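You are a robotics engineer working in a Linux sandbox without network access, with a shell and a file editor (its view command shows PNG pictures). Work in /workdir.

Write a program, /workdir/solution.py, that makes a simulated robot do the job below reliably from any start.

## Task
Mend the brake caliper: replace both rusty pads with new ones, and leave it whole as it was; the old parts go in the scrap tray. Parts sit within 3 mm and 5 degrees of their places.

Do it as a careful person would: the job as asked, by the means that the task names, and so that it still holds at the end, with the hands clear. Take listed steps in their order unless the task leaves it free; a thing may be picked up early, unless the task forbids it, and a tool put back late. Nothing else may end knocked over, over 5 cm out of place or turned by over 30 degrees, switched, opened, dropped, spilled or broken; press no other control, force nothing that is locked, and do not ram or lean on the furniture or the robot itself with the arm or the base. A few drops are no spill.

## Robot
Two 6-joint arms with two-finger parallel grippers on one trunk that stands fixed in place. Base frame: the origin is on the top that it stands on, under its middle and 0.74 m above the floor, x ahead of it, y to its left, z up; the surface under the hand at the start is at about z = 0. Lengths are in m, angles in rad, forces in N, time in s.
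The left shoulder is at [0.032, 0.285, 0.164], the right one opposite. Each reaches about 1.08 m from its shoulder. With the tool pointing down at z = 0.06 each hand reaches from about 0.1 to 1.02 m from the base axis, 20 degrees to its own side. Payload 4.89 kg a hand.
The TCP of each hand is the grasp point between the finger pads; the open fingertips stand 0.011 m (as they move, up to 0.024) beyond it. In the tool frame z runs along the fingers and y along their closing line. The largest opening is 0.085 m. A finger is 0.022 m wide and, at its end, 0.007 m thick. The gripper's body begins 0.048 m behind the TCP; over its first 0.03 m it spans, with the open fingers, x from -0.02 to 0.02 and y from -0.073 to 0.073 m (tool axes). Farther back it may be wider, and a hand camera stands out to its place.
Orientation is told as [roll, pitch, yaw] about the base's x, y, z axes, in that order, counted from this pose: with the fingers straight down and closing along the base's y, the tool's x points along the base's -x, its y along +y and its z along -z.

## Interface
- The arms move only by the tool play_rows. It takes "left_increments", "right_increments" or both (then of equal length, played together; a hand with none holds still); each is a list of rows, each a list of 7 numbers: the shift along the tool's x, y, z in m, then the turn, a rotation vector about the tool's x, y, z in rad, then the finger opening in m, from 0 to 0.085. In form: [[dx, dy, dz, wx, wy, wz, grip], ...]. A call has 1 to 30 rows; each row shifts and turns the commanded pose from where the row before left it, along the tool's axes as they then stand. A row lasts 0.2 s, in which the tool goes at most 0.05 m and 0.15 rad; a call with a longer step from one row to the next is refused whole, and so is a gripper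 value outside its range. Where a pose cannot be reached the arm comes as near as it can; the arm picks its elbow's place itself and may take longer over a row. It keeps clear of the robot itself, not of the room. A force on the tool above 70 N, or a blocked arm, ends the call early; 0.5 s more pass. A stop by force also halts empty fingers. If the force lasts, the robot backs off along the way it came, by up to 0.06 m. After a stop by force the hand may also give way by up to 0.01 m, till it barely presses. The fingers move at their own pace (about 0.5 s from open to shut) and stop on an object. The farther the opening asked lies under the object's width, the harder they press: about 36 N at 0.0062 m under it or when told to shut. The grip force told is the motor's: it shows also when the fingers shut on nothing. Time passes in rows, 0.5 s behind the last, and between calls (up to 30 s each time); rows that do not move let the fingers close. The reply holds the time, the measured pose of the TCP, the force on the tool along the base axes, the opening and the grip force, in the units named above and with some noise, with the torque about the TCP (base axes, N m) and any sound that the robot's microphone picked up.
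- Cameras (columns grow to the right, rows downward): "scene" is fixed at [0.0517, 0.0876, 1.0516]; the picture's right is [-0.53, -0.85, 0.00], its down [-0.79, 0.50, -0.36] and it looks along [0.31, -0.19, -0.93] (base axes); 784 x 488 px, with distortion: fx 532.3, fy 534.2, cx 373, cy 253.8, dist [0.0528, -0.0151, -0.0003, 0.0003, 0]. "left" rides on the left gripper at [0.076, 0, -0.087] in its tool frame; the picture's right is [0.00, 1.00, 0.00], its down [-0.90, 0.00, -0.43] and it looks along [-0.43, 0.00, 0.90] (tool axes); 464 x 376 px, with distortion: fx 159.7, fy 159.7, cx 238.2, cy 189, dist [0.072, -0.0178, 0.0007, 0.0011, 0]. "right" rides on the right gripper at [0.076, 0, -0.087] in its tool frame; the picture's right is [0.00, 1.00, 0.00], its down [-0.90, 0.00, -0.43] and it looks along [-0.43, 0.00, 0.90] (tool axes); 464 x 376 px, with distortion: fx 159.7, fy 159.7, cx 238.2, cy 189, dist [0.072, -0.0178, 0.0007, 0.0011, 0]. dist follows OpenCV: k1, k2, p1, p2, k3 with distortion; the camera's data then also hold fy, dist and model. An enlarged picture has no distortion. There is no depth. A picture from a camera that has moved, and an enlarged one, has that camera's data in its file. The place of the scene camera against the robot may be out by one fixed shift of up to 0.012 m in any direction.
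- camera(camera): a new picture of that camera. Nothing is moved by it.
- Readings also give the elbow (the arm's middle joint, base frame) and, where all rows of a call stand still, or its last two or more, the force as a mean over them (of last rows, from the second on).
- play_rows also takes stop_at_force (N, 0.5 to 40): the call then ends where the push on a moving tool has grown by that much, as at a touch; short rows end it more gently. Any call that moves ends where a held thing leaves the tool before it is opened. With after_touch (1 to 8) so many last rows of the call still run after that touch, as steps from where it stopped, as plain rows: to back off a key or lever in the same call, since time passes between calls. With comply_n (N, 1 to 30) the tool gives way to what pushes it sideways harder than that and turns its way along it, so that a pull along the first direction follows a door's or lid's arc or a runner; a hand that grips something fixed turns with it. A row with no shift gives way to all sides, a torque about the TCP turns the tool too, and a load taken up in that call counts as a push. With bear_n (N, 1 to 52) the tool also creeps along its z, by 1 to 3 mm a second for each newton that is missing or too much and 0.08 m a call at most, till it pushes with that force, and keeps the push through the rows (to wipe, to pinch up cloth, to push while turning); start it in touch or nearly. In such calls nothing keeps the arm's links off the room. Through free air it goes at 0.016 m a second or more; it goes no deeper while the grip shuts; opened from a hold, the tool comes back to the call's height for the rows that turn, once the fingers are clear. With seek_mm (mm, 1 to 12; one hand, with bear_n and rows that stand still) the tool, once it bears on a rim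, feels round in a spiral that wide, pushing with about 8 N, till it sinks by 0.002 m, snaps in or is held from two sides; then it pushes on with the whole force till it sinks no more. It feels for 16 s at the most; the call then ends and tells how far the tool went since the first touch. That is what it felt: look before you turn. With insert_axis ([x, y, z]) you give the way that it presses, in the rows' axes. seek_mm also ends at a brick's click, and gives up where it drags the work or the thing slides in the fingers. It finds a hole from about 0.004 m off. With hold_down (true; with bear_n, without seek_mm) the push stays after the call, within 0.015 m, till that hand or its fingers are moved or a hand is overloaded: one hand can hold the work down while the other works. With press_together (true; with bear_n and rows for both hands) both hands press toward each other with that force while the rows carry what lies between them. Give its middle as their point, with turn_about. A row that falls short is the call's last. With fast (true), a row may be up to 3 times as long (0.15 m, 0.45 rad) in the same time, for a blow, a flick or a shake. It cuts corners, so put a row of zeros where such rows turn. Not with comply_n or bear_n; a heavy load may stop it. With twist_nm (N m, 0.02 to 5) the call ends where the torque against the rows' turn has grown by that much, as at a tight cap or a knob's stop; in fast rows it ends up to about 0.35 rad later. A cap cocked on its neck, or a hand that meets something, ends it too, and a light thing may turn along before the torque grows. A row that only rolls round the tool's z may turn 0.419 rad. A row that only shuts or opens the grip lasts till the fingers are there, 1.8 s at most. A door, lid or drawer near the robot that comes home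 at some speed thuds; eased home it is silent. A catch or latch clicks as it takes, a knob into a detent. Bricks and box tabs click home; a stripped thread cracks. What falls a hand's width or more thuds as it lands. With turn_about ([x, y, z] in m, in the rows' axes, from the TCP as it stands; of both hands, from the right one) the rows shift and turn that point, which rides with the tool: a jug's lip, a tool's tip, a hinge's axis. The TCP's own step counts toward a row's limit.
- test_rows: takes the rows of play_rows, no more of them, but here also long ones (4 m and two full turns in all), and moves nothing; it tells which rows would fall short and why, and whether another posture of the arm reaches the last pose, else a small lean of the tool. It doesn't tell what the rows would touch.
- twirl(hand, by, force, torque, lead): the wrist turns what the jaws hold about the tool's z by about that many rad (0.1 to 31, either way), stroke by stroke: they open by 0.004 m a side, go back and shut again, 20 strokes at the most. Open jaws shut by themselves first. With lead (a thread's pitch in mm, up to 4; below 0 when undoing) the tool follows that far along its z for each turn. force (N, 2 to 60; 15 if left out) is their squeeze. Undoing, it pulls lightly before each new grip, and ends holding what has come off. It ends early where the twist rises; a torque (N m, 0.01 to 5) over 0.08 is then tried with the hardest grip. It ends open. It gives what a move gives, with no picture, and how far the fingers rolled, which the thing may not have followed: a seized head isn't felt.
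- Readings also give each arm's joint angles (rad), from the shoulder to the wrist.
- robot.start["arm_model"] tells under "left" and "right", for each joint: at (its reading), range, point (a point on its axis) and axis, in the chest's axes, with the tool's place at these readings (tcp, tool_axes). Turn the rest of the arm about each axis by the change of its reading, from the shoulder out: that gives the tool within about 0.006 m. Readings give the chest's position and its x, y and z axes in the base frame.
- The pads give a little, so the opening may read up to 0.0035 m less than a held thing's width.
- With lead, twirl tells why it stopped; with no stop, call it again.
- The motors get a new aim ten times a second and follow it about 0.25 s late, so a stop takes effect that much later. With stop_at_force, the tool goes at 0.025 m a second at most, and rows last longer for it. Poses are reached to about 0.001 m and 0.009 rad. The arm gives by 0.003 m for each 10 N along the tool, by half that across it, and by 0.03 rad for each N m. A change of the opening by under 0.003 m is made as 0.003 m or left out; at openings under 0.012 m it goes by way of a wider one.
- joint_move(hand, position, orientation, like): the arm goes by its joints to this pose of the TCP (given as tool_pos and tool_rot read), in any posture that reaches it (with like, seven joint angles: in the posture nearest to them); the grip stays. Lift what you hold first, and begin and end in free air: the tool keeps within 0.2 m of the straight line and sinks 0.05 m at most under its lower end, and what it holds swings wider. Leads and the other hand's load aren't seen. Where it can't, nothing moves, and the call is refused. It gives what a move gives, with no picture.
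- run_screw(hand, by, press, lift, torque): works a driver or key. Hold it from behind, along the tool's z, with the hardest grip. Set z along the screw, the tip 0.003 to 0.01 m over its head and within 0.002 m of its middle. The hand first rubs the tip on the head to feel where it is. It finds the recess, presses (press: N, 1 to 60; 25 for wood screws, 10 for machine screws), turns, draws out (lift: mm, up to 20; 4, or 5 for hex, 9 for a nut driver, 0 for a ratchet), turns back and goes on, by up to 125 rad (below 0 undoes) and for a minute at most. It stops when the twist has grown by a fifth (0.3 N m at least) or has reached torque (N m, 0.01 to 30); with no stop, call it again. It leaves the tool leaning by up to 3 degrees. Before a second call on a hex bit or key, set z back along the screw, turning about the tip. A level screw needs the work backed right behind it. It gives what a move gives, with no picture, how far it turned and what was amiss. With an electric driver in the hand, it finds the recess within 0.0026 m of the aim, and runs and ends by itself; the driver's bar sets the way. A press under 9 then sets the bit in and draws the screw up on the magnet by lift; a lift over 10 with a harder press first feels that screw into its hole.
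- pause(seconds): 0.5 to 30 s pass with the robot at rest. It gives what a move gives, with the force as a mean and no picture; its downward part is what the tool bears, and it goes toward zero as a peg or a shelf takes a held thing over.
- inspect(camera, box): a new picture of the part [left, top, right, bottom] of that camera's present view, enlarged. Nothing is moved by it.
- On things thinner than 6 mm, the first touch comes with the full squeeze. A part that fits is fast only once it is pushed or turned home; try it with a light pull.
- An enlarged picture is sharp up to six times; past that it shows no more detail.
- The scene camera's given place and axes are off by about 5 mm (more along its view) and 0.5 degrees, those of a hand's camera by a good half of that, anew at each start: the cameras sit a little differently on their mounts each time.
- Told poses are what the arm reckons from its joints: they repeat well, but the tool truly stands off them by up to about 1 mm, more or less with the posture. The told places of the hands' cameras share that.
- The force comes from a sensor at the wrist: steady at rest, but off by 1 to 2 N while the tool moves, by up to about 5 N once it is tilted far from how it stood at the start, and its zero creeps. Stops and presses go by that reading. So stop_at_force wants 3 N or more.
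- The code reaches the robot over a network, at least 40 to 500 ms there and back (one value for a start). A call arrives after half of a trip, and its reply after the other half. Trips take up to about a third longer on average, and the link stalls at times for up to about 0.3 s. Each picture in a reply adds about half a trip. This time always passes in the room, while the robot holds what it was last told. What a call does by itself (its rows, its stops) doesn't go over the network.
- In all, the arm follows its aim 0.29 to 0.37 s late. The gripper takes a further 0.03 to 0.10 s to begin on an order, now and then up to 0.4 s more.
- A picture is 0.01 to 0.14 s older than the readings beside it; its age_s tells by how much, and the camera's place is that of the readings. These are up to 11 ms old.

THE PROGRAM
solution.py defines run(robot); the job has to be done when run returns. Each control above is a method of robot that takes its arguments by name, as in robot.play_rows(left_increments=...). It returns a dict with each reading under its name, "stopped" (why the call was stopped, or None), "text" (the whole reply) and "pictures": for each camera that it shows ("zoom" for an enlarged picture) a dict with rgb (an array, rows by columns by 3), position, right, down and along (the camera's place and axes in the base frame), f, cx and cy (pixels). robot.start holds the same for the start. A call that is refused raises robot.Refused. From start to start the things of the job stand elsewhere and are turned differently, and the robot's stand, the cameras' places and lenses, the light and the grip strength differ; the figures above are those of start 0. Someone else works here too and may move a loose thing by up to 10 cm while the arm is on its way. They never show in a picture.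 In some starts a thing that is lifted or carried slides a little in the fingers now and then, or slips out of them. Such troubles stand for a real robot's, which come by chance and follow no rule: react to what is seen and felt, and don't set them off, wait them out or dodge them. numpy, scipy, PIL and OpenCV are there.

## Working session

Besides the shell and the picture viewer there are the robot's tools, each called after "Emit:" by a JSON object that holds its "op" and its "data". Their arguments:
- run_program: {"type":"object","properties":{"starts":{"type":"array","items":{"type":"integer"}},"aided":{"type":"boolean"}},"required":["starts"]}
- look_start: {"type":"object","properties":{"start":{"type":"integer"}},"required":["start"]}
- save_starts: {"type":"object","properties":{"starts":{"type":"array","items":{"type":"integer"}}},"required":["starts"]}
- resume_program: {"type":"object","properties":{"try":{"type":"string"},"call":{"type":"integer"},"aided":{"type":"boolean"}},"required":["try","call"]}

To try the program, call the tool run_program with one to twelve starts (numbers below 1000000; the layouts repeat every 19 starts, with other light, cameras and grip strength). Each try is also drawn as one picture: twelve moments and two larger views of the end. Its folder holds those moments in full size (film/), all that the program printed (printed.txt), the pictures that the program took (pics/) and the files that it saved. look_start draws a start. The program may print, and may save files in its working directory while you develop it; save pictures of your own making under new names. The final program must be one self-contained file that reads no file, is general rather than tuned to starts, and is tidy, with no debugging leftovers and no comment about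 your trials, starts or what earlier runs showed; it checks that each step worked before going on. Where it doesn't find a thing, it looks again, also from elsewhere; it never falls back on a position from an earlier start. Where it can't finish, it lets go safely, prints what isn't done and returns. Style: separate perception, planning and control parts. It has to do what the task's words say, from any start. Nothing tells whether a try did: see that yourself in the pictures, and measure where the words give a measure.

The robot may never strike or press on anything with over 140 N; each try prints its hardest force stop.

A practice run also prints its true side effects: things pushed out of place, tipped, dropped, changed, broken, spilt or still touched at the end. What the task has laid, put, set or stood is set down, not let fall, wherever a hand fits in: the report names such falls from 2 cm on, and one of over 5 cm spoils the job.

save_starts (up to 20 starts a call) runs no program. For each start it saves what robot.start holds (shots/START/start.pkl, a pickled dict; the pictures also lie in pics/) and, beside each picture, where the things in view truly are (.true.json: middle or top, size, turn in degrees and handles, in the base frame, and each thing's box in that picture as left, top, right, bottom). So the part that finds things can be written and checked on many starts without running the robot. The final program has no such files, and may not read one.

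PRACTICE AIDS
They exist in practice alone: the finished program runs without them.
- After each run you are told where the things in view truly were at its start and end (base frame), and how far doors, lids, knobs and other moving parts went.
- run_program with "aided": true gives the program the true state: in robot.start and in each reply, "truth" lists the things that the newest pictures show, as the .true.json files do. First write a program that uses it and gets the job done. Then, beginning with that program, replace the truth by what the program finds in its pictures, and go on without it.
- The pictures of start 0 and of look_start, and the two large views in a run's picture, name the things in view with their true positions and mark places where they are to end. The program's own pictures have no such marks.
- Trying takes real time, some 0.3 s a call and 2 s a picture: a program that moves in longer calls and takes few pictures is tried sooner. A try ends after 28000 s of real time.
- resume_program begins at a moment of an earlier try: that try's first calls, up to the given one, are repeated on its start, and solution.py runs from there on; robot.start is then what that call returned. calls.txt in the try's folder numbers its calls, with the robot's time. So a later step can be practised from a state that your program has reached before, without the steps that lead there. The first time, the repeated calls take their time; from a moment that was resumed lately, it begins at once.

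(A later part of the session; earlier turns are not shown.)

```bash
cd /workdir && cat src/50_lookout.py src/60_job.py dev/debug.py build.sh last.sh
```

```text
# ==========================================================================================
# The job: looking for the things, and the steps of the repair
# ==========================================================================================

def ball(centre, radius):
    return centre + radius * np.vstack([np.eye(3), -np.eye(3)])


def unrolled(place):
    """A pin's place, turned about the pin's own axis till its y is level."""
    axis = place[:3, 0]
    side = unit(np.cross(Z, axis))
    return pose(place[:3, 3], np.c_[axis, side, np.cross(axis, side)])


class Lookout:
    """Keeps what is known about the bench up to date, with the cameras on the hands."""

    def __init__(self, bench, crew):
        self.bench, self.crew = bench, crew

    def view(self, arm, points):
        return arm.photograph(points, [each.hand for each in self.crew.arms])

    def view_from(self, arm, tool, points):
        self.crew.travel(arm, tool)
        return self.view(arm, points)

    def whole(self, thing):
        return together(thing, self.bench.held_by(thing))

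    def calibrate(self, arm):
        """Learn how the arm's camera sits on its mount, from views all round the caliper."""
        caliper, sign = self.bench.caliper, arm.sign
        self.inspect(caliper, arm)
        top = apply(caliper.pose, 0.1 * Z)
        tools = [shifted(viewpoint(top, 0.22, 0), 0.08 * side * Y) for side in (-sign, sign)]
        tools += [viewpoint(top, 0.3, -70 * sign, 30), viewpoint(top, 0.2, -160 * sign)]
        views = [self.view_from(arm, tool, ball(top, 0.08)) for tool in tools]
        others = self.bench.known(caliper)
        found = fit_with_mount(self.whole(caliper), views, others)
        if min(edge_share(found, [view], others) for view in views) < 0.45:
            arm.lens.mount = np.zeros(6)
            raise Setback('the views of the caliper do not agree')
        self.bench.record(caliper, found.pose)

    def inspect(self, thing, arm):
        """Go and check the thing from above."""
        yaw = lean_and_yaw(arm.aim, arm.easy_yaw)[3]
        self.check(thing, arm, inboard(viewpoint(thing.centre, 0.17 + thing.shape.radius, yaw)))

    def check(self, thing, arm, tool, support=None):
        """Look from the tool pose, and correct the places of the thing and of its support.
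        A part is seen a second time: by the other hand if that watches, else from a step aside."""
        bench, helper = self.bench, self.crew.other(arm)
        support = support or (thing if thing in bench.supports else thing.support)
        watched = helper.role == 'watch' and support is bench.caliper
        tools = [tool] if watched or thing is support else [sidestep(tool), tool]
        if tool is arm.aim:
            tools.reverse()
        points = apply(thing.pose, thing.shape.points)
        if support is not None:
            body = support.shape.points
            points = np.vstack([points, apply(support.pose, body[body[:, 2] > 0.02])])
        views = [self.view_from(arm, each, points) for each in tools]
        if support is not None:
            self.follow(support, views, [self.whole(support)], LEVEL)
        if thing is support:
            return
        if watched:
            views.append(self.view(helper, points))
            align(views[-1], self.whole(support), bench.known(support))
        self.follow(thing, views, [thing.at(place) for place in strayings(thing)], FREE)

    def follow(self, thing, views, guesses, spread):
        """Move the thing to where the views show it; if they don't, it is missing."""
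        evidence = Evidence(guesses[0].shape, views, self.bench.known(thing), thing.centre, 0.015)
        found = evidence.best(guesses, spread)
        if found is None:
            if thing.support not in self.crew.arms:
                self.bench.lose(thing)
            raise Setback(f'the {thing.shape.name} is not where it was expected')
        self.note(thing, found.pose)

    def note(self, thing, place):
        if thing.shape is PIN:
            place = unrolled(place)
        if thing.support in self.crew.arms:
            thing.place = inverse(thing.support.pose) @ place
        else:
            self.bench.record(thing, place)

    def find(self, thing):
        """Search the bench for a thing, beginning where it was last known to be."""
        for station in stations(thing.centre):
            arm = self.crew.left if station[1] > 0.12 else self.crew.right
            self.crew.rest(self.crew.other(arm))
            overview = self.view_from(arm, inboard(viewpoint(station, HIGH, 0)),
                                      ball(station, 0.17))
            recognise = self.recognise_support if thing in self.bench.supports else self.recognise_part
            found = recognise(thing, arm, overview)
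            if found is not None:
                self.note(thing, found.pose)
                return
        raise Setback(f'the {thing.shape.name} is nowhere to be seen')

    def recognise_support(self, thing, arm, overview):
        whole, others = self.whole(thing), self.bench.known(thing)
        if thing.shape is TRAY:
            rims = rectangles(overview, (0.168, 0.208), 0.028, others, 3)
            guesses = [whole.at(grounded(TRAY, rim, 0)) for rim in rims]
            return Evidence(TRAY, [overview], others, None, 0).best(guesses, LEVEL)
        for spot in unexplained_spots(thing.shape, overview, others)[:4]:
            spot = overview.on_level(overview.project(spot), 1.5 * thing.shape.middle[2])
            view = self.view(arm, ball(spot, thing.shape.radius))
            evidence = Evidence(whole.shape, [view], others, spot, 0.01)
            guesses = [evidence.centred(whole.at(pose(spot * (1, 1, 0), turn(Z, yaw))), LEVEL)
                       for yaw in range(-90, 90, 6)]
            found = evidence.best(guesses, LEVEL)
            if found is not None:
                return found
        return None

    def recognise_part(self, part, arm, overview):
        shape, others = part.shape, self.bench.known(part)
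        if shape is PLATE:
            guesses = [part.at(shifted(top, -2 * MM * Z)) for height in (0.002, 0.115)
                       for top in rectangles(overview, (0.039, 0.104), height, others, 3)]
            return Evidence(PLATE, [overview], others, None, 0).best(guesses, LEVEL)
        for spot in unexplained_spots(shape, overview, others)[:2]:
            above = viewpoint(spot, HIGH - spot[2], 0)
            views = [self.view_from(arm, inboard(shifted(above, offset)),
                                    ball(spot, shape.radius + 0.03))
                     for offset in (0.16 * Y, 0.1 * X, -0.16 * Y)]
            evidence = Evidence(shape, views, others, spot, 0.03)
            guesses = [part.at(pose(spot - rotation @ shape.middle, rotation))
                       for rotation in attitudes(shape)]
            found = evidence.best([evidence.centred(guess, FREE) for guess in guesses], FREE)
            if found is not None:
                return found
        return None


def strayings(part):
    """Places to which a part may have got unnoticed: a pin slips and droops, the others sink."""
    if part.shape is not PIN:
        return [shifted(part.pose, slip * MM * Z) for slip in range(-24, 25, 3)]
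    tip = pose(0.09 * X)
    return [part.pose @ pose(slip * MM * X) @ tip @ pose(rotation=turn(Y, droop)) @ inverse(tip)
            for slip in range(-12, 13, 4) for droop in range(-12, 5, 2)]


def attitudes(shape):
    """Rotations that cover the ways in which a part may lie."""
    if shape is PIN:
        return [turn(Z, yaw) @ turn(Y, rise) for yaw in range(0, 360, 6)
                for rise in (-60, -30, -10, 0, 10, 30, 60)]
    flat = [turn(Z, yaw) @ turn(Y, tip) for yaw in range(0, 360, 12) for tip in (-90, 0, 90)]
    return flat + list(Rotation.random(500, random_state=0).as_matrix())


HIGH = 0.45
RESTING = np.array([0.01, 0.01, 1e-5, 0.003, 0.003, 0.1])


class Job:
    """The steps of the repair.  Each checks its own result, and raises Setback if it fails."""

    TRIES = 6

    def __init__(self, robot):
        self.bench = Bench()
        self.crew = Crew(robot, self.bench)
        self.lookout = Lookout(self.bench, self.crew)
        self.uncalibrated = [self.crew.left, self.crew.right]

    def mend(self):
        """Do step after step till a last look finds nothing left to do, or the tries run out."""
        steps = {'find': self.lookout.find, 'draw': self.draw, 'lay aside': self.lay_aside,
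                 'scrap': self.scrap, 'seat': self.seat, 'push home': self.push_home,
                 'survey': self.survey, 'review': self.review}
        tries = collections.Counter()
        while True:
            action, thing = next_step(self.bench) or ('review', self.bench.caliper)
            if self.uncalibrated and action != 'find':
                action, thing = 'survey', self.bench.caliper
            tries[action, thing] += 1
            if tries[action, thing] > self.TRIES:
                return
            print(f'{action}: {thing.shape.name}')
            try:
                steps[action](thing)
                if action == 'review' and not self.bench.undone():
                    return
            except Setback as setback:
                print(f'  {setback}')
                self.count_losses()

    def count_losses(self):
        """A part that a hand no longer feels between its fingers is missing."""
        for arm in self.crew.arms:
            load = self.crew.load(arm)
            if load is not None:
                arm.set_opening(0.0)
                if arm.width < 1.2 * MM:
                    self.bench.lose(load)

    def survey(self, _):
        while self.uncalibrated:
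            self.lookout.calibrate(self.uncalibrated[0])
            self.uncalibrated.pop(0)

    def review(self, _):
        """Look once more at every part."""
        bench, crew = self.bench, self.crew
        for pad in bench.rusty_pads:
            self.lookout.inspect(pad, crew.left)
        crew.post_watch(crew.left)
        self.lookout.inspect(bench.caliper, crew.right)
        for part in bench.held_by(bench.caliper):
            self.lookout.check(part, crew.right, crew.right.aim)

    # ----- taking and leaving parts -----

    def choose(self, part, goals, arms):
        """An arm, a grasp and one of the goals that go together; None if there are none."""
        grasps = GRASPS[part.shape]
        if part.support in self.crew.arms:
            arms, width = [part.support], part.support.width
            grasps = [Grasp(inverse(part.place), width, min(width + 0.012, WIDEST), 0)]
        for arm in arms:
            if self.crew.other(arm).role == 'work':
                self.crew.rest(self.crew.other(arm))
            options = transfers(part, grasps, goals, self.bench.obstacles(part), arm.easy_yaw)
            for grasp, goal in itertools.islice(options, 8):
                if arm.reaches([part.pose @ grasp.pose, goal.pose @ grasp.pose]):
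                    return arm, grasp, goal
        return None

    def fetch(self, part, goals, arm):
        """Pick the part up so that it can go to one of the goals; returns the arm and that goal."""
        choice = self.choose(part, goals, [arm, self.crew.other(arm)])
        if choice is None:
            raise Setback(f'no hand can take the {part.shape.name} to its place')
        arm, grasp, goal = choice
        if part.support is not arm:
            self.grip(arm, part, grasp)
            self.lift(arm, part)
        return arm, goal

    def grip(self, arm, part, grasp):
        """Come to the part, look at it once more, and shut the fingers on it."""
        hover = pose(-HOVER * Z)
        arm.opening = grasp.opening
        self.lookout.check(part, arm, part.pose @ grasp.pose @ hover)
        goal = part.pose @ grasp.pose
        arm.slide(goal @ hover)
        if arm.slide(goal @ pose(-5 * MM * Z), touch=5):
            arm.settle(goal @ pose(-5 * MM * Z))
            arm.slide(goal, MM, touch=4)
        if apart(arm.pose, goal)[0] < 3 * MM:
            arm.set_opening(0.0)
            if abs(arm.width - grasp.width) < 3.5 * MM:
                part.place, part.support = inverse(grasp.pose), arm
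                return
            arm.set_opening(grasp.opening)
        arm.slide(goal @ hover)
        raise Setback(f'the fingers did not get hold of the {part.shape.name}')

    def lift(self, arm, part):
        """Raise the part straight up till it is clear of what it stood in."""
        skin, others = apply(part.pose, part.shape.skin), self.bench.known(arm)
        rise = next((rise for rise in np.arange(0.02, 0.15, 0.01)
                     if gap(skin + rise * Z, others) > 0.012), 0.15)
        if not arm.slide(shifted(arm.aim, rise * Z), touch=12):
            self.let_go(arm, part, part.pose)
            raise Setback(f'the {part.shape.name} is caught')

    def let_go(self, arm, part, rest):
        """Open the fingers and draw them away; the part is taken to come to rest as told."""
        self.bench.record(part, rest)
        arm.set_opening(min(arm.width + 0.016, WIDEST))
        back = -arm.aim[:3, 2]
        if abs(arm.aim[2, 1]) > 0.5:   # the part lies on the lower finger, so that must not rise
            back = unit(back * (1, 1, 0))
            arm.slide(shifted(arm.aim, 0.034 * back), 2 * MM, touch=5)
            back = Z
        arm.slide(shifted(arm.aim, HOVER * back), 6 * MM)

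    def set_down(self, arm, part, goal):
        """Lower the part from above the goal till it touches, and leave it there."""
        tool = goal.pose @ inverse(part.place)
        arm.slide(shifted(tool, 0.035 * Z))
        if arm.slide(shifted(tool, -0.012 * Z), 1.5 * MM, touch=4):
            arm.slide(shifted(tool, 0.035 * Z))
            raise Setback(f'nothing was felt under the {part.shape.name}')
        self.let_go(arm, part, goal.rest)

    def lay_aside(self, part):
        self.crew.rest(self.crew.left)
        arm, goal = self.fetch(part, bench_goals(self.bench, part), self.crew.right)
        self.crew.travel(arm, shifted(goal.pose @ inverse(part.place), 0.035 * Z))
        self.set_down(arm, part, goal)
        self.lookout.check(part, arm, arm.aim)

    def scrap(self, pad):
        tray = self.bench.tray
        arm, goal = self.fetch(pad, tray_goals(self.bench, pad), self.crew.left)
        before = tray.pose
        self.lookout.inspect(tray, arm)
        shift = tray.pose @ inverse(before)
        goal = Goal(shift @ goal.pose, 0, shift @ goal.rest)
        self.crew.travel(arm, shifted(goal.pose @ inverse(pad.place), 0.035 * Z))
        self.set_down(arm, pad, goal)
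        self.lookout.inspect(pad, arm)

    # ----- the parts of the caliper -----

    def seat(self, part):
        """Put a new pad or the plate into the caliper."""
        bench, crew, caliper = self.bench, self.crew, self.bench.caliper
        if part.support is not crew.left:
            crew.post_watch(crew.left)
        before = caliper.pose
        arm, goal = self.fetch(part, seat_goals(bench, part), crew.right)
        way = [pose(offset) @ inverse(before) @ goal.pose @ pose(inward * MM * X)
               for offset, inward in ways_in(part.shape)]
        crew.travel(arm, caliper.pose @ way[0] @ inverse(part.place))
        crew.post_watch(crew.other(arm))
        self.lookout.check(part, arm, arm.aim, caliper)
        tools = [caliper.pose @ place @ inverse(part.place) for place in way]
        arm.settle(tools[0])
        offset = np.zeros(3)
        for tool in tools[1:]:
            offset = self.feel_way(arm, tool, offset)
            if offset is None:
                arm.slide(shifted(arm.aim, (tools[0] - arm.aim)[2, 3] * Z))
                raise Setback(f'the {part.shape.name} does not go in')
        arm.slide(shifted(arm.aim, -0.01 * Z), MM, touch=6)
        arm.ease()
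        self.let_go(arm, part, caliper.pose @ inverse(before) @ goal.rest)
        self.lookout.check(part, arm, arm.aim)

    def feel_way(self, arm, tool, offset):
        """Go down to the tool pose; where the part lands on something, try a little to the side.
        Returns the offset with which it got there, or None."""
        axes = self.bench.caliper.pose[:3, :3]
        for side in ((0, 0), (1, 0), (-1, 0), (0, 1.6), (0, -1.6), (2, 0), (-2, 0), (0, 3), (0, -3)):
            trial = offset + axes @ np.r_[side, 0] * MM
            goal = shifted(tool, trial)
            if any(side):
                height = arm.pose[2, 3] - goal[2, 3] + 3 * MM
                arm.slide(shifted(arm.aim, 3 * MM * Z))
                arm.settle(shifted(goal, height * Z))
            if arm.slide(goal, 1.5 * MM, touch=5):
                return trial
        return None

    def draw(self, pin):
        """Pull the pin back till it is clear of the pads, and leave it in its boss."""
        arm, bench = self.crew.right, self.bench
        self.crew.hold_caliper()
        self.grip(arm, pin, GRASPS[PIN][0])
        self.drive(arm, pin, PIN_DRAWN)

    def push_home(self, pin):
        arm, bench = self.crew.right, self.bench
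        self.crew.hold_caliper()
        self.grip(arm, pin, GRASPS[PIN][0])
        self.drive(arm, pin, 0.0)

    def drive(self, arm, pin, stand_out):
        """Slide the held pin along its hole till it stands out so far, let it go, and look."""
        caliper = self.bench.caliper.pose
        axis = caliper[:3, 0]
        end = apply(caliper @ PIN_SEATS[0], -stand_out * X)
        try:
            for _ in range(3):
                left = (end - pin.pose[:3, 3]) @ axis
                if abs(left) < MM or not arm.slide(shifted(arm.aim, left * axis), 3 * MM, touch=28):
                    break
            if not stand_out:
                arm.slide(shifted(arm.aim, 8 * MM * axis), MM, touch=7)
            arm.ease()
        finally:
            self.let_go(arm, pin, unrolled(pin.pose))
        self.lookout.check(pin, arm, arm.aim)

    def finish(self):
        for arm in self.crew.arms:
            self.crew.rest(arm)


def ways_in(shape):
    if shape is PLATE:
        return [(0.05 * Z, 0), (0.032 * Z, 0), (0.006 * Z, 0), (0.001 * Z, 0)]
    return [(0.105 * Z, 3), (0.068 * Z, 3), (0.065 * Z, -0.3), (0.04 * Z, -0.3), (0.005 * Z, 0.5)]


def run(robot):
    job = Job(robot)
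    job.mend()
    job.finish()
    for part in job.bench.undone():
        print(f'Not done: the {part.shape.name} is not in its place.')


# ---------------- dev-only instrumentation ----------------
import pickle as _pickle, time as _time
np.set_printoptions(precision=2, suppress=True, linewidth=200)
_NAMES = {'caliper': 'four-piston caliper', 'pin': 'retaining pin', 'new pad': 'new blue pad'}
_D = dict(n=0, truth=[], calls=0, clock=0, job=None, log=[])
class _Robot:
    def __init__(s, r): s._r = r; s.start = r.start; s.Refused = r.Refused
    def __getattr__(s, name):
        f = getattr(s._r, name)
        def g(**kw):
            r = f(**kw); _D['calls'] += 1; _D['clock'] = r.get('clock', _D['clock'])
            if r.get('pictures') and 'truth' in r: _D['truth'] = r['truth']
            for k in r:
                if 'sound' in k or 'heard' in k: _p('SOUND', k, r[k])
            if r['stopped']: _p('stop', r['stopped'][:90], *[np.array(r[f'{a}_tool_pos']) * 1e3 for a in ('left', 'right') if f'{a}_increments' in kw])
            if name == 'test_rows' and 'short' in r['text']: _p('test', r['text'][:170])
            return r
        return g
def _p(*a): print(f"      [{_D['calls']} {_D['clock']:.0f}s]", *a)
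def _err(t):
    c = [x for x in _D['truth'] if x['name'] == _NAMES.get(t.shape.name, t.shape.name)]
    if not c: return ''
    base = {s.name: s for s in (CALIPER, STAND, TRAY, PIN, PLATE, NEW_PAD, RUSTY_PAD)}[t.shape.name]
    m = apply(t.pose, base.middle); x = min(c, key=lambda x: np.linalg.norm(x['centre'] - m))
    return f"err {(m - x['centre']) * 1e3} true yaw {x['yaw']} tilt {x['tilt']}"
def _draw(views, t, others, tag):
    ims = []
    for v in views:
        im = v.rgb.copy()
        for u in v.project(outline(t, v, others, 6)[0]): cv2.circle(im, tuple((u * 16).astype(int)), 10, (0, 255, 0), -1, cv2.LINE_AA, 4)
        ims.append(cv2.resize(im, (464, 380)))
    im = np.hstack(ims); cv2.putText(im, f"{_D['calls']} {tag}", (3, 14), 0, 0.5, (255, 255, 0))
    _D['n'] += 1; cv2.imwrite(f"fit_{_D['calls']:03d}_{_D['n']:03d}.jpg", im[:, :, ::-1])
def _wrap(cls, name):
    def deco(new):
        old = getattr(cls, name); setattr(cls, name, lambda *a, **k: new(old, *a, **k))
    return deco
@_wrap(Evidence, 'best')
def _(old, s, guesses, spread, *a):
    t0 = _time.process_time(); keep = dict(LEAST_LIKENESS)
    LEAST_LIKENESS.update({k: -1 for k in keep}); t = old(s, guesses, spread, *a); LEAST_LIKENESS.update(keep)
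    if t is None: _p('fit none'); return None
    l = s.likeness(t); ok = l >= keep[t.shape.paint]
    cal = _D['job'].bench.caliper.pose
    rel = t.pose if t.shape.name == 'caliper' else inverse(cal) @ t.pose
    _p('fit', t.shape.name, len(s.views), f'like {l:.2f} edge {edge_share(t, s.views, s.others):.2f}', '' if ok else 'REJECT', rel[:3, 3] * 1e3, np.degrees(rotvec(rel[:3, :3])), _err(t), f'{_time.process_time() - t0:.1f}s')
    _draw(s.views, t, s.others, f'{t.shape.name} {l:.2f}')
    return t if ok else None
_fwm = fit_with_mount
def fit_with_mount(t, views, others):
    t = _fwm(t, views, others); _p('mount', views[0].lens.mount * 1e3, np.array([edge_share(t, [v], others) for v in views]), t.pose[:2, 3] * 1e3, f'{heading(t.pose[:3, 0]):.2f}'); _draw(views, t, others, 'cal'); return t
@_wrap(Arm, 'set_opening')
def _(old, s, o):
    old(s, o); _p(s.side, f'jaws {o * 1e3:.0f} -> {s.width * 1e3:.1f}', s.readings[s.side + '_grip_force'], 'at', apply(inverse(_D['job'].bench.caliper.pose), s.pose[:3, 3]) * 1e3, lean_and_yaw(s.pose, s.easy_yaw), 'F', s.force)
@_wrap(Job, '__init__')
def _(old, s, robot):
    _D['job'] = s; old(s, robot)
_run = run
def run(robot):
    t0 = _time.time(); _run(_Robot(robot)); _p(f'END cpu {_time.process_time():.0f}s wall {_time.time() - t0:.0f}s')
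#!/bin/sh
# ./build.sh -> final file; ./build.sh dev [more files] -> with instrumentation
cd /workdir
cat src/*.py > solution.py
if [ "$1" = dev ]; then shift; cat dev/debug.py "$@" >> solution.py; fi
python -c "import solution"
#!/bin/sh
# last.sh [start] : printed output of the newest run
d=$(ls -d /workdir/runs/*start${1:-*} | tail -1); echo $d
sed -e 's/stopped in row \([0-9]*\) (\([a-z]*\) hand): the force on the tool changed by as much as was asked;[^[]*/touch \2 row \1 /' -e 's/^      //' -e 's/  */ /g' -e 's/true yaw/y/' $d/printed.txt | cut -c1-200
```

View /workdir/start0/pics/000_scene.png

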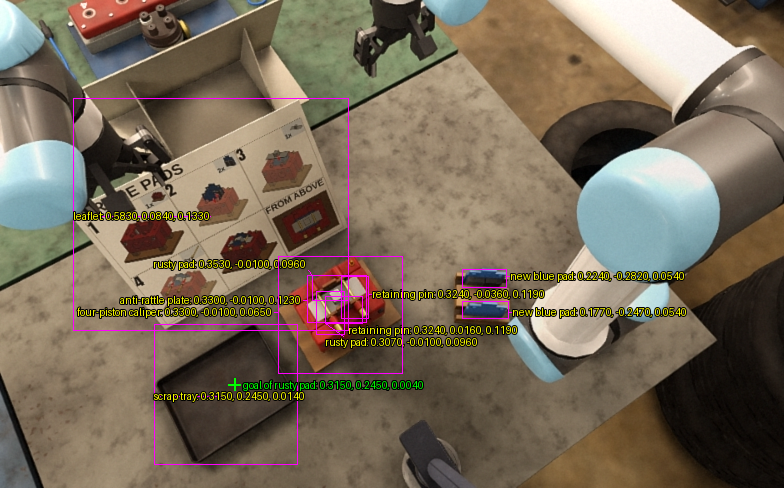

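```bash
cd /workdir && ls runs runs/013* && ./last.sh | head -70; cat shots/0/*/000_scene.true.json 2>/dev/null | head -5; ls shots/0 shots/0/*
```

```text
runs:
002_start14
003_start0
004_start0
005_start0
006_start0
007_start0
008_start0
009_start0
010_start0
010_start3
010_start7
011_start0
012_start3
013_start3

runs/013_start3:
calls.txt
film
film.png
fit_004_001.jpg
fit_007_002.jpg
fit_010_003.jpg
fit_012_004.jpg
fit_020_005.jpg
fit_023_006.jpg
fit_031_007.jpg
fit_044_008.jpg
fit_044_009.jpg
fit_061_010.jpg
fit_061_011.jpg
fit_065_012.jpg
fit_065_013.jpg
fit_081_014.jpg
fit_081_015.jpg
fit_090_016.jpg
fit_090_017.jpg
fit_102_018.jpg
fit_107_019.jpg
fit_110_020.jpg
fit_111_021.jpg
fit_112_022.jpg
fit_113_023.jpg
fit_116_024.jpg
fit_119_025.jpg
fit_120_026.jpg
fit_121_027.jpg
fit_124_028.jpg
fit_125_029.jpg
fit_128_030.jpg
fit_129_031.jpg
fit_130_032.jpg
fit_131_033.jpg
fit_135_034.jpg
fit_138_035.jpg
fit_144_036.jpg
fit_145_037.jpg
fit_146_038.jpg
fit_155_039.jpg
fit_156_040.jpg
fit_157_041.jpg
fit_160_042.jpg
fit_163_043.jpg
fit_164_044.jpg
fit_165_045.jpg
fit_168_046.jpg
fit_169_047.jpg
fit_172_048.jpg
fit_173_049.jpg
fit_174_050.jpg
fit_175_051.jpg
fit_179_052.jpg
fit_182_053.jpg
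fit_188_054.jpg
fit_189_055.jpg
fit_198_056.jpg
fit_199_057.jpg
fit_200_058.jpg
fit_203_059.jpg
fit_206_060.jpg
fit_207_061.jpg
fit_208_062.jpg
fit_211_063.jpg
fit_214_064.jpg
fit_215_065.jpg
fit_216_066.jpg
fit_217_067.jpg
fit_221_068.jpg
fit_224_069.jpg
fit_230_070.jpg
fit_231_071.jpg
fit_240_072.jpg
fit_241_073.jpg
fit_242_074.jpg
fit_243_075.jpg
fit_246_076.jpg
fit_249_077.jpg
fit_250_078.jpg
fit_251_079.jpg
fit_254_080.jpg
fit_255_081.jpg
fit_258_082.jpg
fit_259_083.jpg
fit_260_084.jpg
fit_261_085.jpg
fit_265_086.jpg
fit_268_087.jpg
fit_274_088.jpg
fit_275_089.jpg
fit_284_090.jpg
fit_285_091.jpg
fit_286_092.jpg
fit_289_093.jpg
fit_292_094.jpg
fit_293_095.jpg
fit_294_096.jpg
fit_297_097.jpg
fit_298_098.jpg
fit_301_099.jpg
fit_302_100.jpg
fit_303_101.jpg
fit_304_102.jpg
fit_308_103.jpg
fit_311_104.jpg
fit_317_105.jpg
fit_318_106.jpg
fit_319_107.jpg
pics
printed.txt
solution.py
/workdir/runs/013_start3
find: caliper
[4 8s] fit caliper 1 like 0.92 edge 0.85 [276.83 -63.06 0. ] [-0. 0. 0.27] err [-3.17 -3.06 -0.5 ] y -90.0 tilt 0 0.3s
find: pad stand
[7 14s] fit pad stand 1 like 0.88 edge 0.85 [ -60.78 -236.04 -0. ] [ 0. -0. -7.9] err [-3.83 -2.38 0. ] y -98.0 tilt 0 0.1s
find: scrap tray
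[10 21s] fit scrap tray 1 like 0.79 edge 0.79 [-13.15 255.33 -0. ] [ 0. -0. -0.66] err [-2.51 -2.8 -0. ] y -90.0 tilt 0 0.0s
survey: caliper
[12 27s] fit caliper 1 like 0.91 edge 0.85 [278.86 -61.83 0. ] [-0. -0. -0.23] err [-1.14 -1.83 -0.5 ] y -90.0 tilt 0 0.1s
[20 45s] mount [ 0.92 0.06 1.32 -1.06 2.79 -1.49] [0.73 0.72 0.73 0.93] [279.88 -60.05] -0.10
[23 57s] fit caliper 1 like 0.92 edge 0.27 [277.45 -61.41 0. ] [0. 0. 0.21] err [-2.55 -1.41 -0.5 ] y -90.0 tilt 0 0.1s
[31 76s] mount [ 0.19 -0.23 5.7 1.17 0.87 0.82] [0.74 0.75 0.86 0.94] [279.71 -60.14] 0.11
draw: pin
[35 93s] stop touch left row 8 [319.9 15.8 136.8]
[44 112s] fit caliper 2 like 0.84 edge 0.81 [279.79 -60.07 -0. ] [0. 0. 0.12] err [-0.21 -0.07 -0.5 ] y -90.0 tilt 0 0.3s
[44 112s] fit pin 2 like 0.73 edge 0.88 [-50.85 -26.29 118.64] [-4.52 0.4 0.17] err [-0.51 -0.25 -0.67] y -90.0 tilt 90 0.3s
[51 128s] right jaws 0 -> 11.9 30.7 at [-54.55 -25.92 138.2 ] [ 0.11 0.29 -0. 180.09] F [0.3 0.4 0.9]
[57 143s] right jaws 28 -> 28.4 0.0 at [-133.75 -26.36 139.3 ] [ 0.23 0.4 -0. 180.49] F [ 0.8 -0.3 -0.5]
[61 149s] fit caliper 2 like 0.91 edge 0.83 [280.13 -60.06 -0. ] [0. 0. 0.28] err [ 0.13 -0.06 -0.5 ] y -90.0 tilt 0 0.1s
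[61 149s] fit pin 2 like 0.76 edge 0.98 [-130.3 -25.83 114.09] [-0.75 -3.18 -0.45] err [-0.61 -0.64 -0.44] y -90.0 tilt 93 0.3s
draw: pin
[65 159s] fit caliper 2 like 0.86 edge 0.82 [279.7 -59.61 -0. ] [0. 0. 0.12] err [-0.3 0.39 -0.5 ] y -90.0 tilt 0 0.3s
[65 159s] fit pin 2 like 0.83 edge 0.91 [-50.61 25.54 119.59] [-3.12 1.4 -0.25] err [ 0.52 -0.31 -0.49] y -90.0 tilt 90 0.3s
[72 175s] right jaws 0 -> 11.9 30.7 at [-55.54 25.63 138.8 ] [ -0.23 1.09 0. 179.91] F [0.6 2.6 0.5]
[77 189s] right jaws 28 -> 27.7 0.0 at [-133.74 25.69 138.4 ] [ -0.11 1.2 0. 179.91] F [ 0.1 -0.5 -0.3]
[81 194s] fit caliper 2 like 0.84 edge 0.74 [279.98 -60.03 -0. ] [0. 0. 0.04] err [-0.02 -0.03 -0.5 ] y -90.0 tilt 0 0.1s
[81 194s] fit pin 2 like 0.73 edge 0.94 [-129.27 25.64 117.44] [ 0.64 -1.16 -0.17] err [ 0.17 -0.59 -0.66] y -90.0 tilt 91 0.3s
lay aside: anti-rattle plate
 the left arm did not get where it was sent
lay aside: anti-rattle plate
[90 220s] fit caliper 2 like 0.89 edge 0.81 [279.47 -59.74 -0. ] [0. 0. 0.14] err [-0.53 0.26 -0.5 ] y -90.0 tilt 0 0.2s
[90 220s] fit anti-rattle plate 2 like 0.95 edge 0.95 [ -0.04 0.14 111.68] [-0.35 1.4 0.09] err [-0.3 0.47 -0.33] y -90.0 tilt 0 0.2s
[97 236s] right jaws 0 -> 20.2 31.1 at [ 1.13 -0.37 139.9 ] [-0.13 1.49 0. 0.4 ] F [ 0. -0.7 1.5]
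[99 244s] SOUND heard thud
[99 244s] stop stopped in row 13 (right hand): the held thing left the tool; the commanded pose is now th [ 140.9 -170.1 196.7]
 the right arm stopped in row 13 (right hand): the held thing left the tool; the commanded pose is now the measured one
[100 245s] right jaws 0 -> 0.0 25.2 at [-138.84 -110.02 196.6 ] [-0. 0.29 0. 0.29] F [ 0.6 -0.7 0.6]
find: anti-rattle plate
[102 249s] fit anti-rattle plate 1 like 0.66 edge 0.66 [ -1.89 -53.13 113. ] [-0. 0. 88.54] err [140.72 55.13 110. ] y -82.0 tilt 113 0.1s
lay aside: anti-rattle plate
[107 259s] fit caliper 2 like 0.44 edge 0.62 REJECT [279.24 -59.56 -0. ] [ 0. 0. -0.03] err [-0.76 0.44 -0.5 ] y -90.0 tilt 0 0.2s
 the caliper is not where it was expected
find: caliper
[110 265s] fit caliper 1 like 0.37 edge 0.24 REJECT [264.83 -74.72 0. ] [ -0. -0. -92.27] err [-15.17 -14.72 -0.5 ] y -90.0 tilt 0 0.3s
[111 265s] fit caliper 1 like 0.09 edge 0.07 REJECT [ 399.4 -114.06 0. ] [ -0. 0. -86.23] err [119.4 -54.06 -0.5 ] y -90.0 tilt 0 0.3s
[112 265s] fit caliper 1 like 0.15 edge 0.06 REJECT [ 404.8 -209.12 0. ] [ 0. 0. -79.95] err [ 124.8 -149.12 -0.5 ] y -90.0 tilt 0 0.3s
[113 265s] fit caliper 1 like 0.18 edge 0.11 REJECT [385.81 -77.44 0. ] [-0. -0. 89.07] err [105.81 -17.44 -0.5 ] y -90.0 tilt 0 0.3s
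[116 274s] fit caliper 1 like 0.32 edge 0.30 REJECT [262.67 -78.12 0. ] [ 0. 0. -89.] err [-17.33 -18.12 -0.5 ] y -90.0 tilt 0 0.3s
[119 279s] fit caliper 1 like 0.31 edge 0.10 REJECT [298.81 -94.5 -0. ] [-0. 0. 3.77] err [ 18.81 -34.5 -0.5 ] y -90.0 tilt 0 0.3s
[120 279s] fit caliper 1 like 0.27 edge 0.09 REJECT [467.86 -95.52 0. ] [ -0. -0. -76.34] err [187.86 -35.52 -0.5 ] y -90.0 tilt 0 0.3s
[121 279s] fit caliper 1 like 0.06 edge 0.04 REJECT [ 424.21 -115.22 0. ] [ 0. 0. -14.66] err [144.21 -55.22 -0.5 ] y -90.0 tilt 0 0.4s
[124 288s] fit caliper 1 like 0.41 edge 0.29 REJECT [261.8 -47.42 -0. ] [ 0. -0. -88.64] err [-18.2 12.58 -0.5 ] y -90.0 tilt 0 0.4s
[125 288s] fit caliper 1 like 0.23 edge 0.08 REJECT [352.46 -73.3 0. ] [ 0. -0. 69.28] err [ 72.46 -13.3 -0.5 ] y -90.0 tilt 0 0.3s
[128 295s] fit caliper 1 like 0.49 edge 0.11 REJECT [290.03 -68.5 -0. ] [ -0. 0. -50.49] err [10.03 -8.5 -0.5 ] y -90.0 tilt 0 0.2s
[129 295s] fit caliper 1 like 0.23 edge 0.11 REJECT [537.76 -20.45 -0. ] [ 0. -0. 43.94] err [257.76 39.55 -0.5 ] y -90.0 tilt 0 0.5s
[130 295s] fit caliper 1 like 0.15 edge 0.05 REJECT [ 517.13 -241.99 0. ] [-0. -0. 86.12] err [ 237.13 -181.99 -0.5 ] y -90.0 tilt 0 0.3s
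[131 295s] fit caliper 1 like 0.08 edge 0.05 REJECT [ 422.79 -155.92 -0. ] [ 0. 0. -34.22] err [142.79 -95.92 -0.5 ] y -90.0 tilt 0 0.4s
[135 308s] fit caliper 1 like 0.58 edge 0.33 REJECT [279.49 -71.66 0. ] [0. 0. 0.] err [ -0.51 -11.66 -0.5 ] y -90.0 tilt 0 0.3s
[138 314s] fit caliper 1 like 0.52 edge 0.15 REJECT [295.38 -71.87 0. ] [ 0. 0. 19.7] err [ 15.38 -11.87 -0.5 ] y -90.0 tilt 0 0.3s
[144 326s] fit caliper 1 like 0.16 edge 0.15 REJECT [ 514.95 -261.56 0. ] [-0. -0. 15.94] err [ 234.95 -201.56 -0.5 ] y -90.0 tilt 0 0.5s
[145 326s] fit caliper 1 like 0.09 edge 0.08 REJECT [ 407.2 -195.12 -0. ] [ -0. -0. -48.07] err [ 127.2 -135.12 -0.5 ] y -90.0 tilt 0 0.4s
[146 326s] fit caliper 1 like 0.19 edge 0.06 REJECT [ 503.25 -243.42 0. ] [ 0. -0. 74.53] err [ 223.25 -183.42 -0.5 ] y -90.0 tilt 0 0.3s
 the caliper is nowhere to be seen
find: caliper
[155 347s] fit caliper 1 like 0.38 edge 0.22 REJECT [264.48 -74.16 0. ] [ -0. -0. -92.85] err [-15.52 -14.16 -0.5 ] y -90.0 tilt 0 0.3s
[156 347s] fit caliper 1 like 0.08 edge 0.07 REJECT [ 401.52 -115.51 0. ] [ -0. -0. -82.94] err [121.52 -55.51 -0.5 ] y -90.0 tilt 0 0.3s
[157 347s] fit caliper 1 like 0.15 edge 0.08 REJECT [ 406.2 -212.68 0. ] [ -0. 0. -77.23] err [ 126.2 -152.68 -0.5 ] y -90.0 tilt 0 0.3s
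[160 354s] fit caliper 1 like 0.33 edge 0.32 REJECT [262.74 -77.47 0. ] [ -0. -0. -89.98] err [-17.26 -17.47 -0.5 ] y -90.0 tilt 0 0.4s
[163 359s] fit caliper 1 like 0.33 edge 0.06 REJECT [300.13 -80.3 0. ] [ -0. -0. -62.69] err [ 20.13 -20.3 -0.5 ] y -90.0 tilt 0 0.2s
[164 359s] fit caliper 1 like 0.28 edge 0.07 REJECT [470.56 -91.46 0. ] [ -0. -0. -70.45] err [190.56 -31.46 -0.5 ] y -90.0 tilt 0 0.3s
{"time_s": 0.0, "things": [{"name": "new blue pad", "centre": [0.224, -0.282, 0.054], "size": [0.076, 0.016, 0.092], "yaw": -126.0, "tilt": 3, "foot_top_z": [0.007, 0.1], "box": [462, 269, 506, 287]}, {"name": "new blue pad", "centre": [0.177, -0.247, 0.054], "size": [0.076, 0.016, 0.092], "yaw": 54.0, "tilt": 3, "foot_top_z": [0.007, 0.1], "box": [462, 301, 508, 318]}, {"name": "anti-rattle plate", "centre": [0.33, -0.01, 0.123], "size": [0.104, 0.039, 0.022], "yaw": -90.0, "tilt": 0, "foot_top_z": [0.112, 0.134], "box": [307, 275, 366, 322]}, {"name": "retaining pin", "centre": [0.324, 0.016, 0.119], "size": [0.012, 0.012, 0.104], "yaw": -90.0, "tilt": 90, "foot_top_z": [0.113, 0.125], "box": [316, 291, 344, 334]}, {"name": "retaining pin", "centre": [0.324, -0.036, 0.119], "size": [0.012, 0.012, 0.104], "yaw": -90.0, "tilt": 90, "foot_top_z": [0.113, 0.125], "box": [341, 276, 368, 318]}, {"name": "rusty pad", "centre": [0.353, -0.01, 0.096], "size": [0.076, 0.008, 0.092], "yaw": -90.0, "tilt": 0, "foot_top_z": [0.05, 0.142], "box": [312, 275, 348, 300]}, {"name": "rusty pad", "centre": [0.307, -0.01, 0.096], "size": [0.076, 0.008, 0.092], "yaw": 90.0, "tilt": 0, "foot_top_z": [0.05, 0.142], "box": [325, 296, 362, 323]}, {"name": "scrap tray inside", "top": [0.315, 0.245, 0.004], "size": [0.196, 0.156], "yaw": -90.0}, {"name": "leaflet", "centre": [0.583, 0.084, 0.133],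 "size": [0.42, 0.193, 0.265], "yaw": -91.0, "tilt": 0, "foot_top_z": [0.0, 0.265], "box": [73, 98, 348, 330]}, {"name": "four-piston caliper", "centre": [0.33, -0.01, 0.065], "size": [0.2, 0.15, 0.129], "yaw": -90.0, "tilt": 0, "foot_top_z": [0.0, 0.129], "box": [278, 256, 402, 373]}, {"name": "scrap tray", "centre": [0.315, 0.245, 0.014], "size": [0.21, 0.17, 0.028], "yaw": -90.0, "tilt": 0, "foot_top_z": [0.0, 0.028], "box": [154, 324, 297, 464]}]}shots/0/start.pkl

shots/0:
pics
start.pkl

shots/0/pics:
000_left.json
000_left.png
000_left.true.json
000_right.json
000_right.png
000_right.true.json
000_scene.json
000_scene.png
000_scene.true.json
```

```bash
cd /workdir && ls runs/002_start14/pics runs/003_start0/pics runs/004_start0/pics | head -60; cat runs/013_start3/calls.txt | sed -n 78,102p
```

```text
runs/002_start14/pics:
000_left.json
000_left.png
000_right.json
000_right.png
000_scene.json
000_scene.png
001_zoom.json
001_zoom.png
002_zoom.json
002_zoom.png
003_zoom.json
003_zoom.png
004_zoom.json
004_zoom.png
005_zoom.json
005_zoom.png
006_zoom.json
006_zoom.png
007_zoom.json
007_zoom.png
008_zoom.json
008_zoom.png
009_zoom.json
009_zoom.png
010_zoom.json
010_zoom.png

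runs/003_start0/pics:
000_left.json
000_left.png
000_right.json
000_right.png
000_scene.json
000_scene.png
005_right.json
005_right.png
006_zoom.json
006_zoom.png
007_right.json
007_right.png
010_right.json
010_right.png
011_zoom.json
011_zoom.png
012_zoom.json
012_zoom.png
014_right.json
014_right.png
015_zoom.json
015_zoom.png
018_right.json
018_right.png
019_zoom.json
019_zoom.png
023_right.json
023_right.png
024_zoom.json
024_zoom.png
026_right.json
78 191.5 s play_rows
79 192.0 s inspect
80 194.5 s play_rows
81 195.0 s inspect
82 199.0 s play_rows
83 205.1 s play_rows
84 206.9 s play_rows
85 207.5 s test_rows
86 214.9 s play_rows
87 217.6 s play_rows
88 218.0 s inspect
89 220.5 s play_rows
90 221.1 s inspect
91 223.2 s play_rows
92 226.6 s play_rows
93 228.2 s play_rows
94 229.7 s play_rows
95 231.3 s play_rows
96 233.7 s play_rows
97 235.9 s play_rows
98 239.9 s play_rows
99 243.6 s play_rows
100 245.4 s play_rows
101 248.9 s play_rows
102 249.5 s inspect
```

View /workdir/runs/013_start3/film.png

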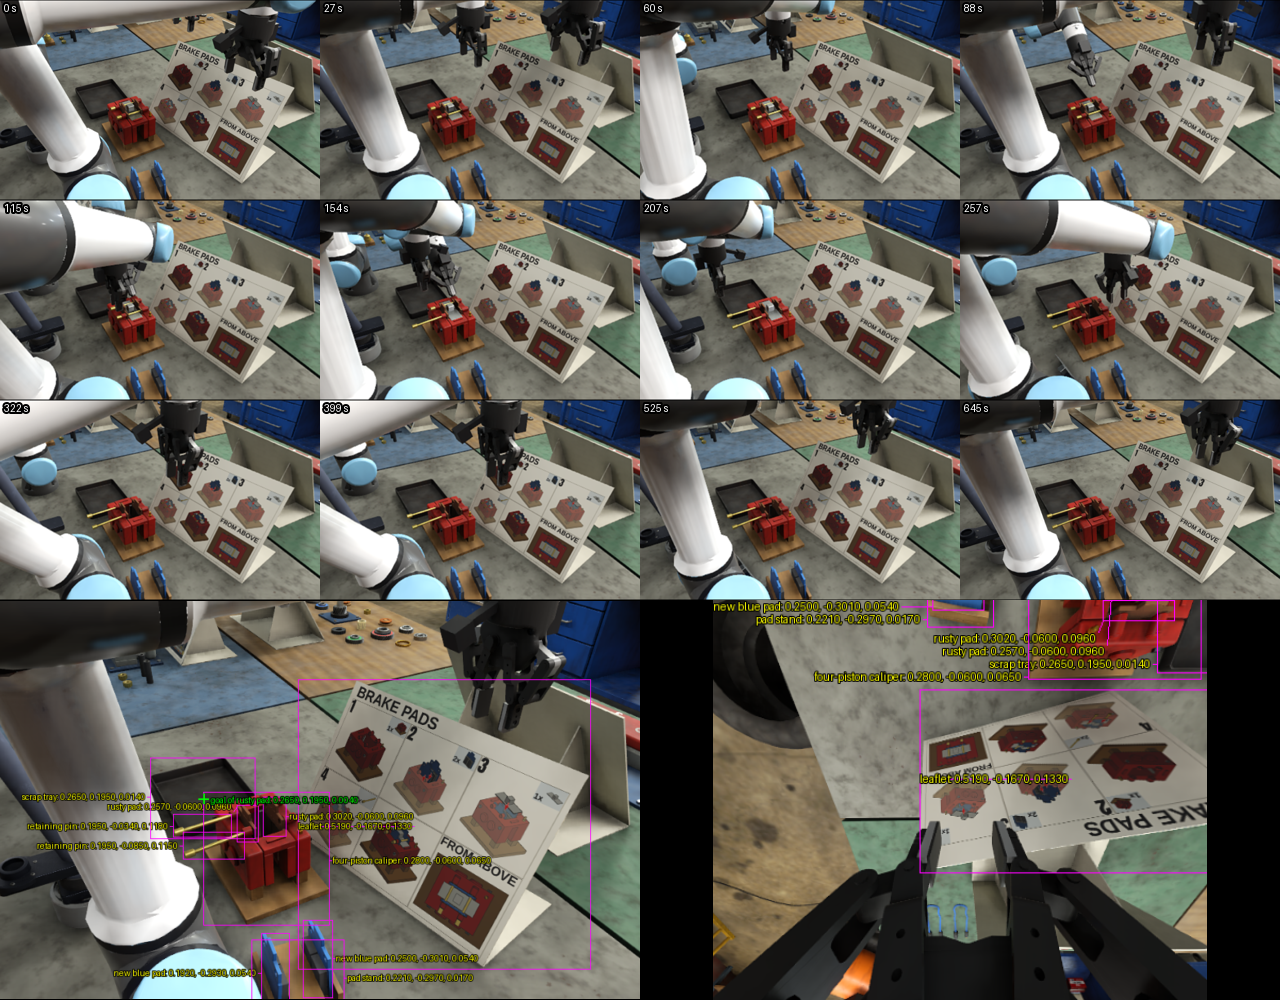

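```bash
cd /workdir && cd runs/013_start3/pics && python /workdir/mont.py /tmp/a.png 3 102_zoom.png 118_zoom.png 115_zoom.png 123_zoom.png 088_zoom.png 090_zoom.png; python -c "
from PIL import Image
print(Image.open('102_zoom.png').size, Image.open('088_zoom.png').size, Image.open('/tmp/a.png').size)"; cat /workdir/mont.py; cat 102_zoom.json
```

```text
import sys
from PIL import Image
out=sys.argv[1]; cols=int(sys.argv[2]); fs=sys.argv[3:]
ims=[Image.open(f).convert('RGB') for f in fs]
w=max(i.width for i in ims); h=max(i.height for i in ims)
rows=(len(ims)+cols-1)//cols
W=Image.new('RGB',(w*cols,h*rows))
for k,i in enumerate(ims): W.paste(i,((k%cols)*w,(k//cols)*h))
W.save(out)Traceback (most recent call last):
  File "/workdir/mont.py", line 4, in <module>
    ims=[Image.open(f).convert('RGB') for f in fs]
         ~~~~~~~~~~^^^
    fp = builtins.open(filename, "rb")
FileNotFoundError: [Errno 2] No such file or directory: '102_zoom.png'
Traceback (most recent call last):
  File "<string>", line 3, in <module>
    print(Image.open('102_zoom.png').size, Image.open('088_zoom.png').size, Image.open('/tmp/a.png').size)
          ~~~~~~~~~~^^^^^^^^^^^^^^^^
FileNotFoundError: [Errno 2] No such file or directory: '102_zoom.png'
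cat: 102_zoom.json: No such file or directory
```

View /tmp/a.png

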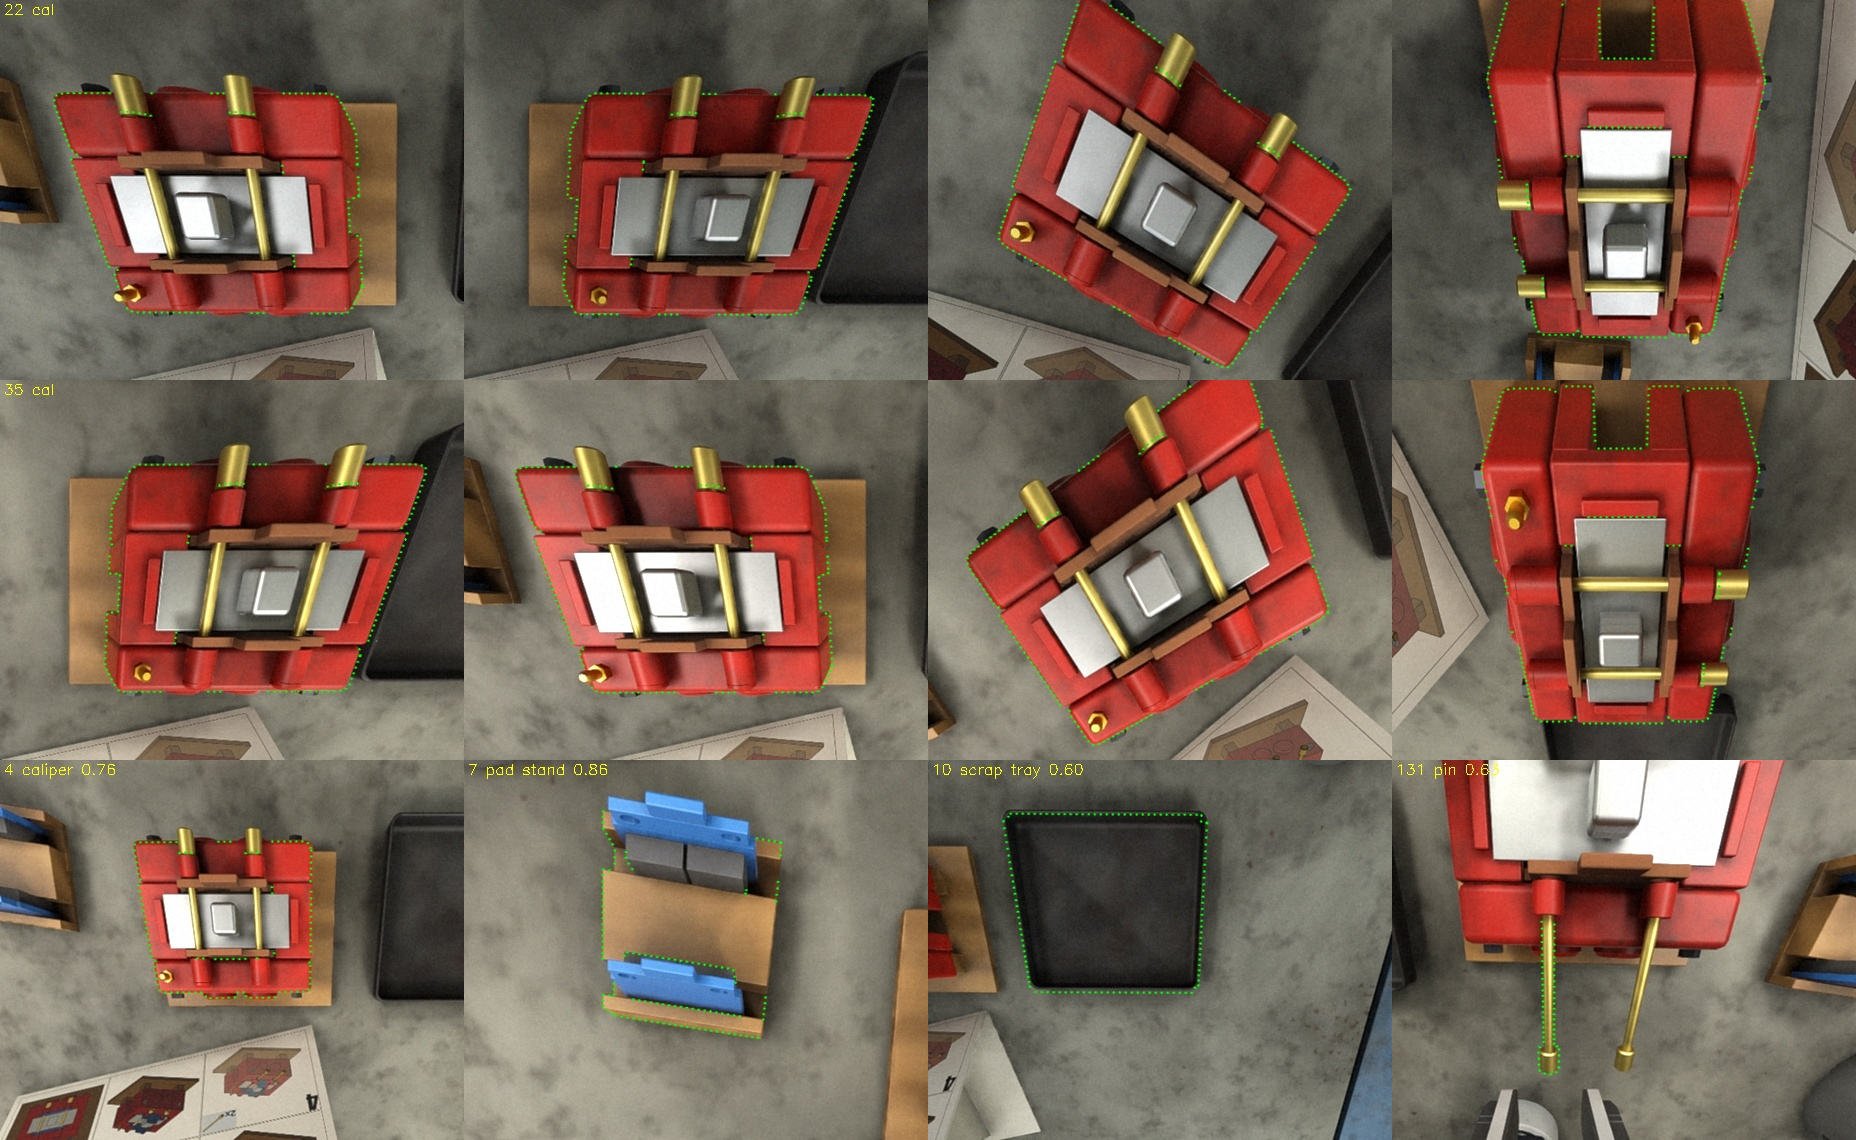

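```bash
cd /workdir/runs/013_start3/pics && ls *.png | sed -n 1,45p | tr '\n' ' '; grep -n inspect ../calls.txt | head -34 | cut -d: -f1 | tr '\n' ' '
```

```text
000_left.png 000_right.png 000_scene.png 004_zoom.png 005_zoom.png 008_zoom.png 009_zoom.png 013_zoom.png 016_zoom.png 018_zoom.png 021_zoom.png 024_zoom.png 027_zoom.png 031_zoom.png 034_zoom.png 036_zoom.png 039_zoom.png 042_zoom.png 058_zoom.png 060_zoom.png 079_zoom.png 081_zoom.png 084_zoom.png 086_zoom.png 103_zoom.png 105_zoom.png 114_zoom.png 117_zoom.png 131_zoom.png 134_zoom.png 137_zoom.png 139_zoom.png 140_zoom.png 141_zoom.png 142_zoom.png 143_zoom.png 146_zoom.png 147_zoom.png 149_zoom.png 150_zoom.png 151_zoom.png 152_zoom.png 155_zoom.png 156_zoom.png 157_zoom.png 3 4 6 7 10 12 14 16 18 20 23 25 27 29 31 42 44 59 61 63 65 79 81 88 90 102 105 107 109 110 111 112 113 115 
```

```bash
cd /workdir/runs/013_start3/pics && python /workdir/mont.py /tmp/a.png 3 131_zoom.png 146_zoom.png 149_zoom.png
```

```text
(no output)
```

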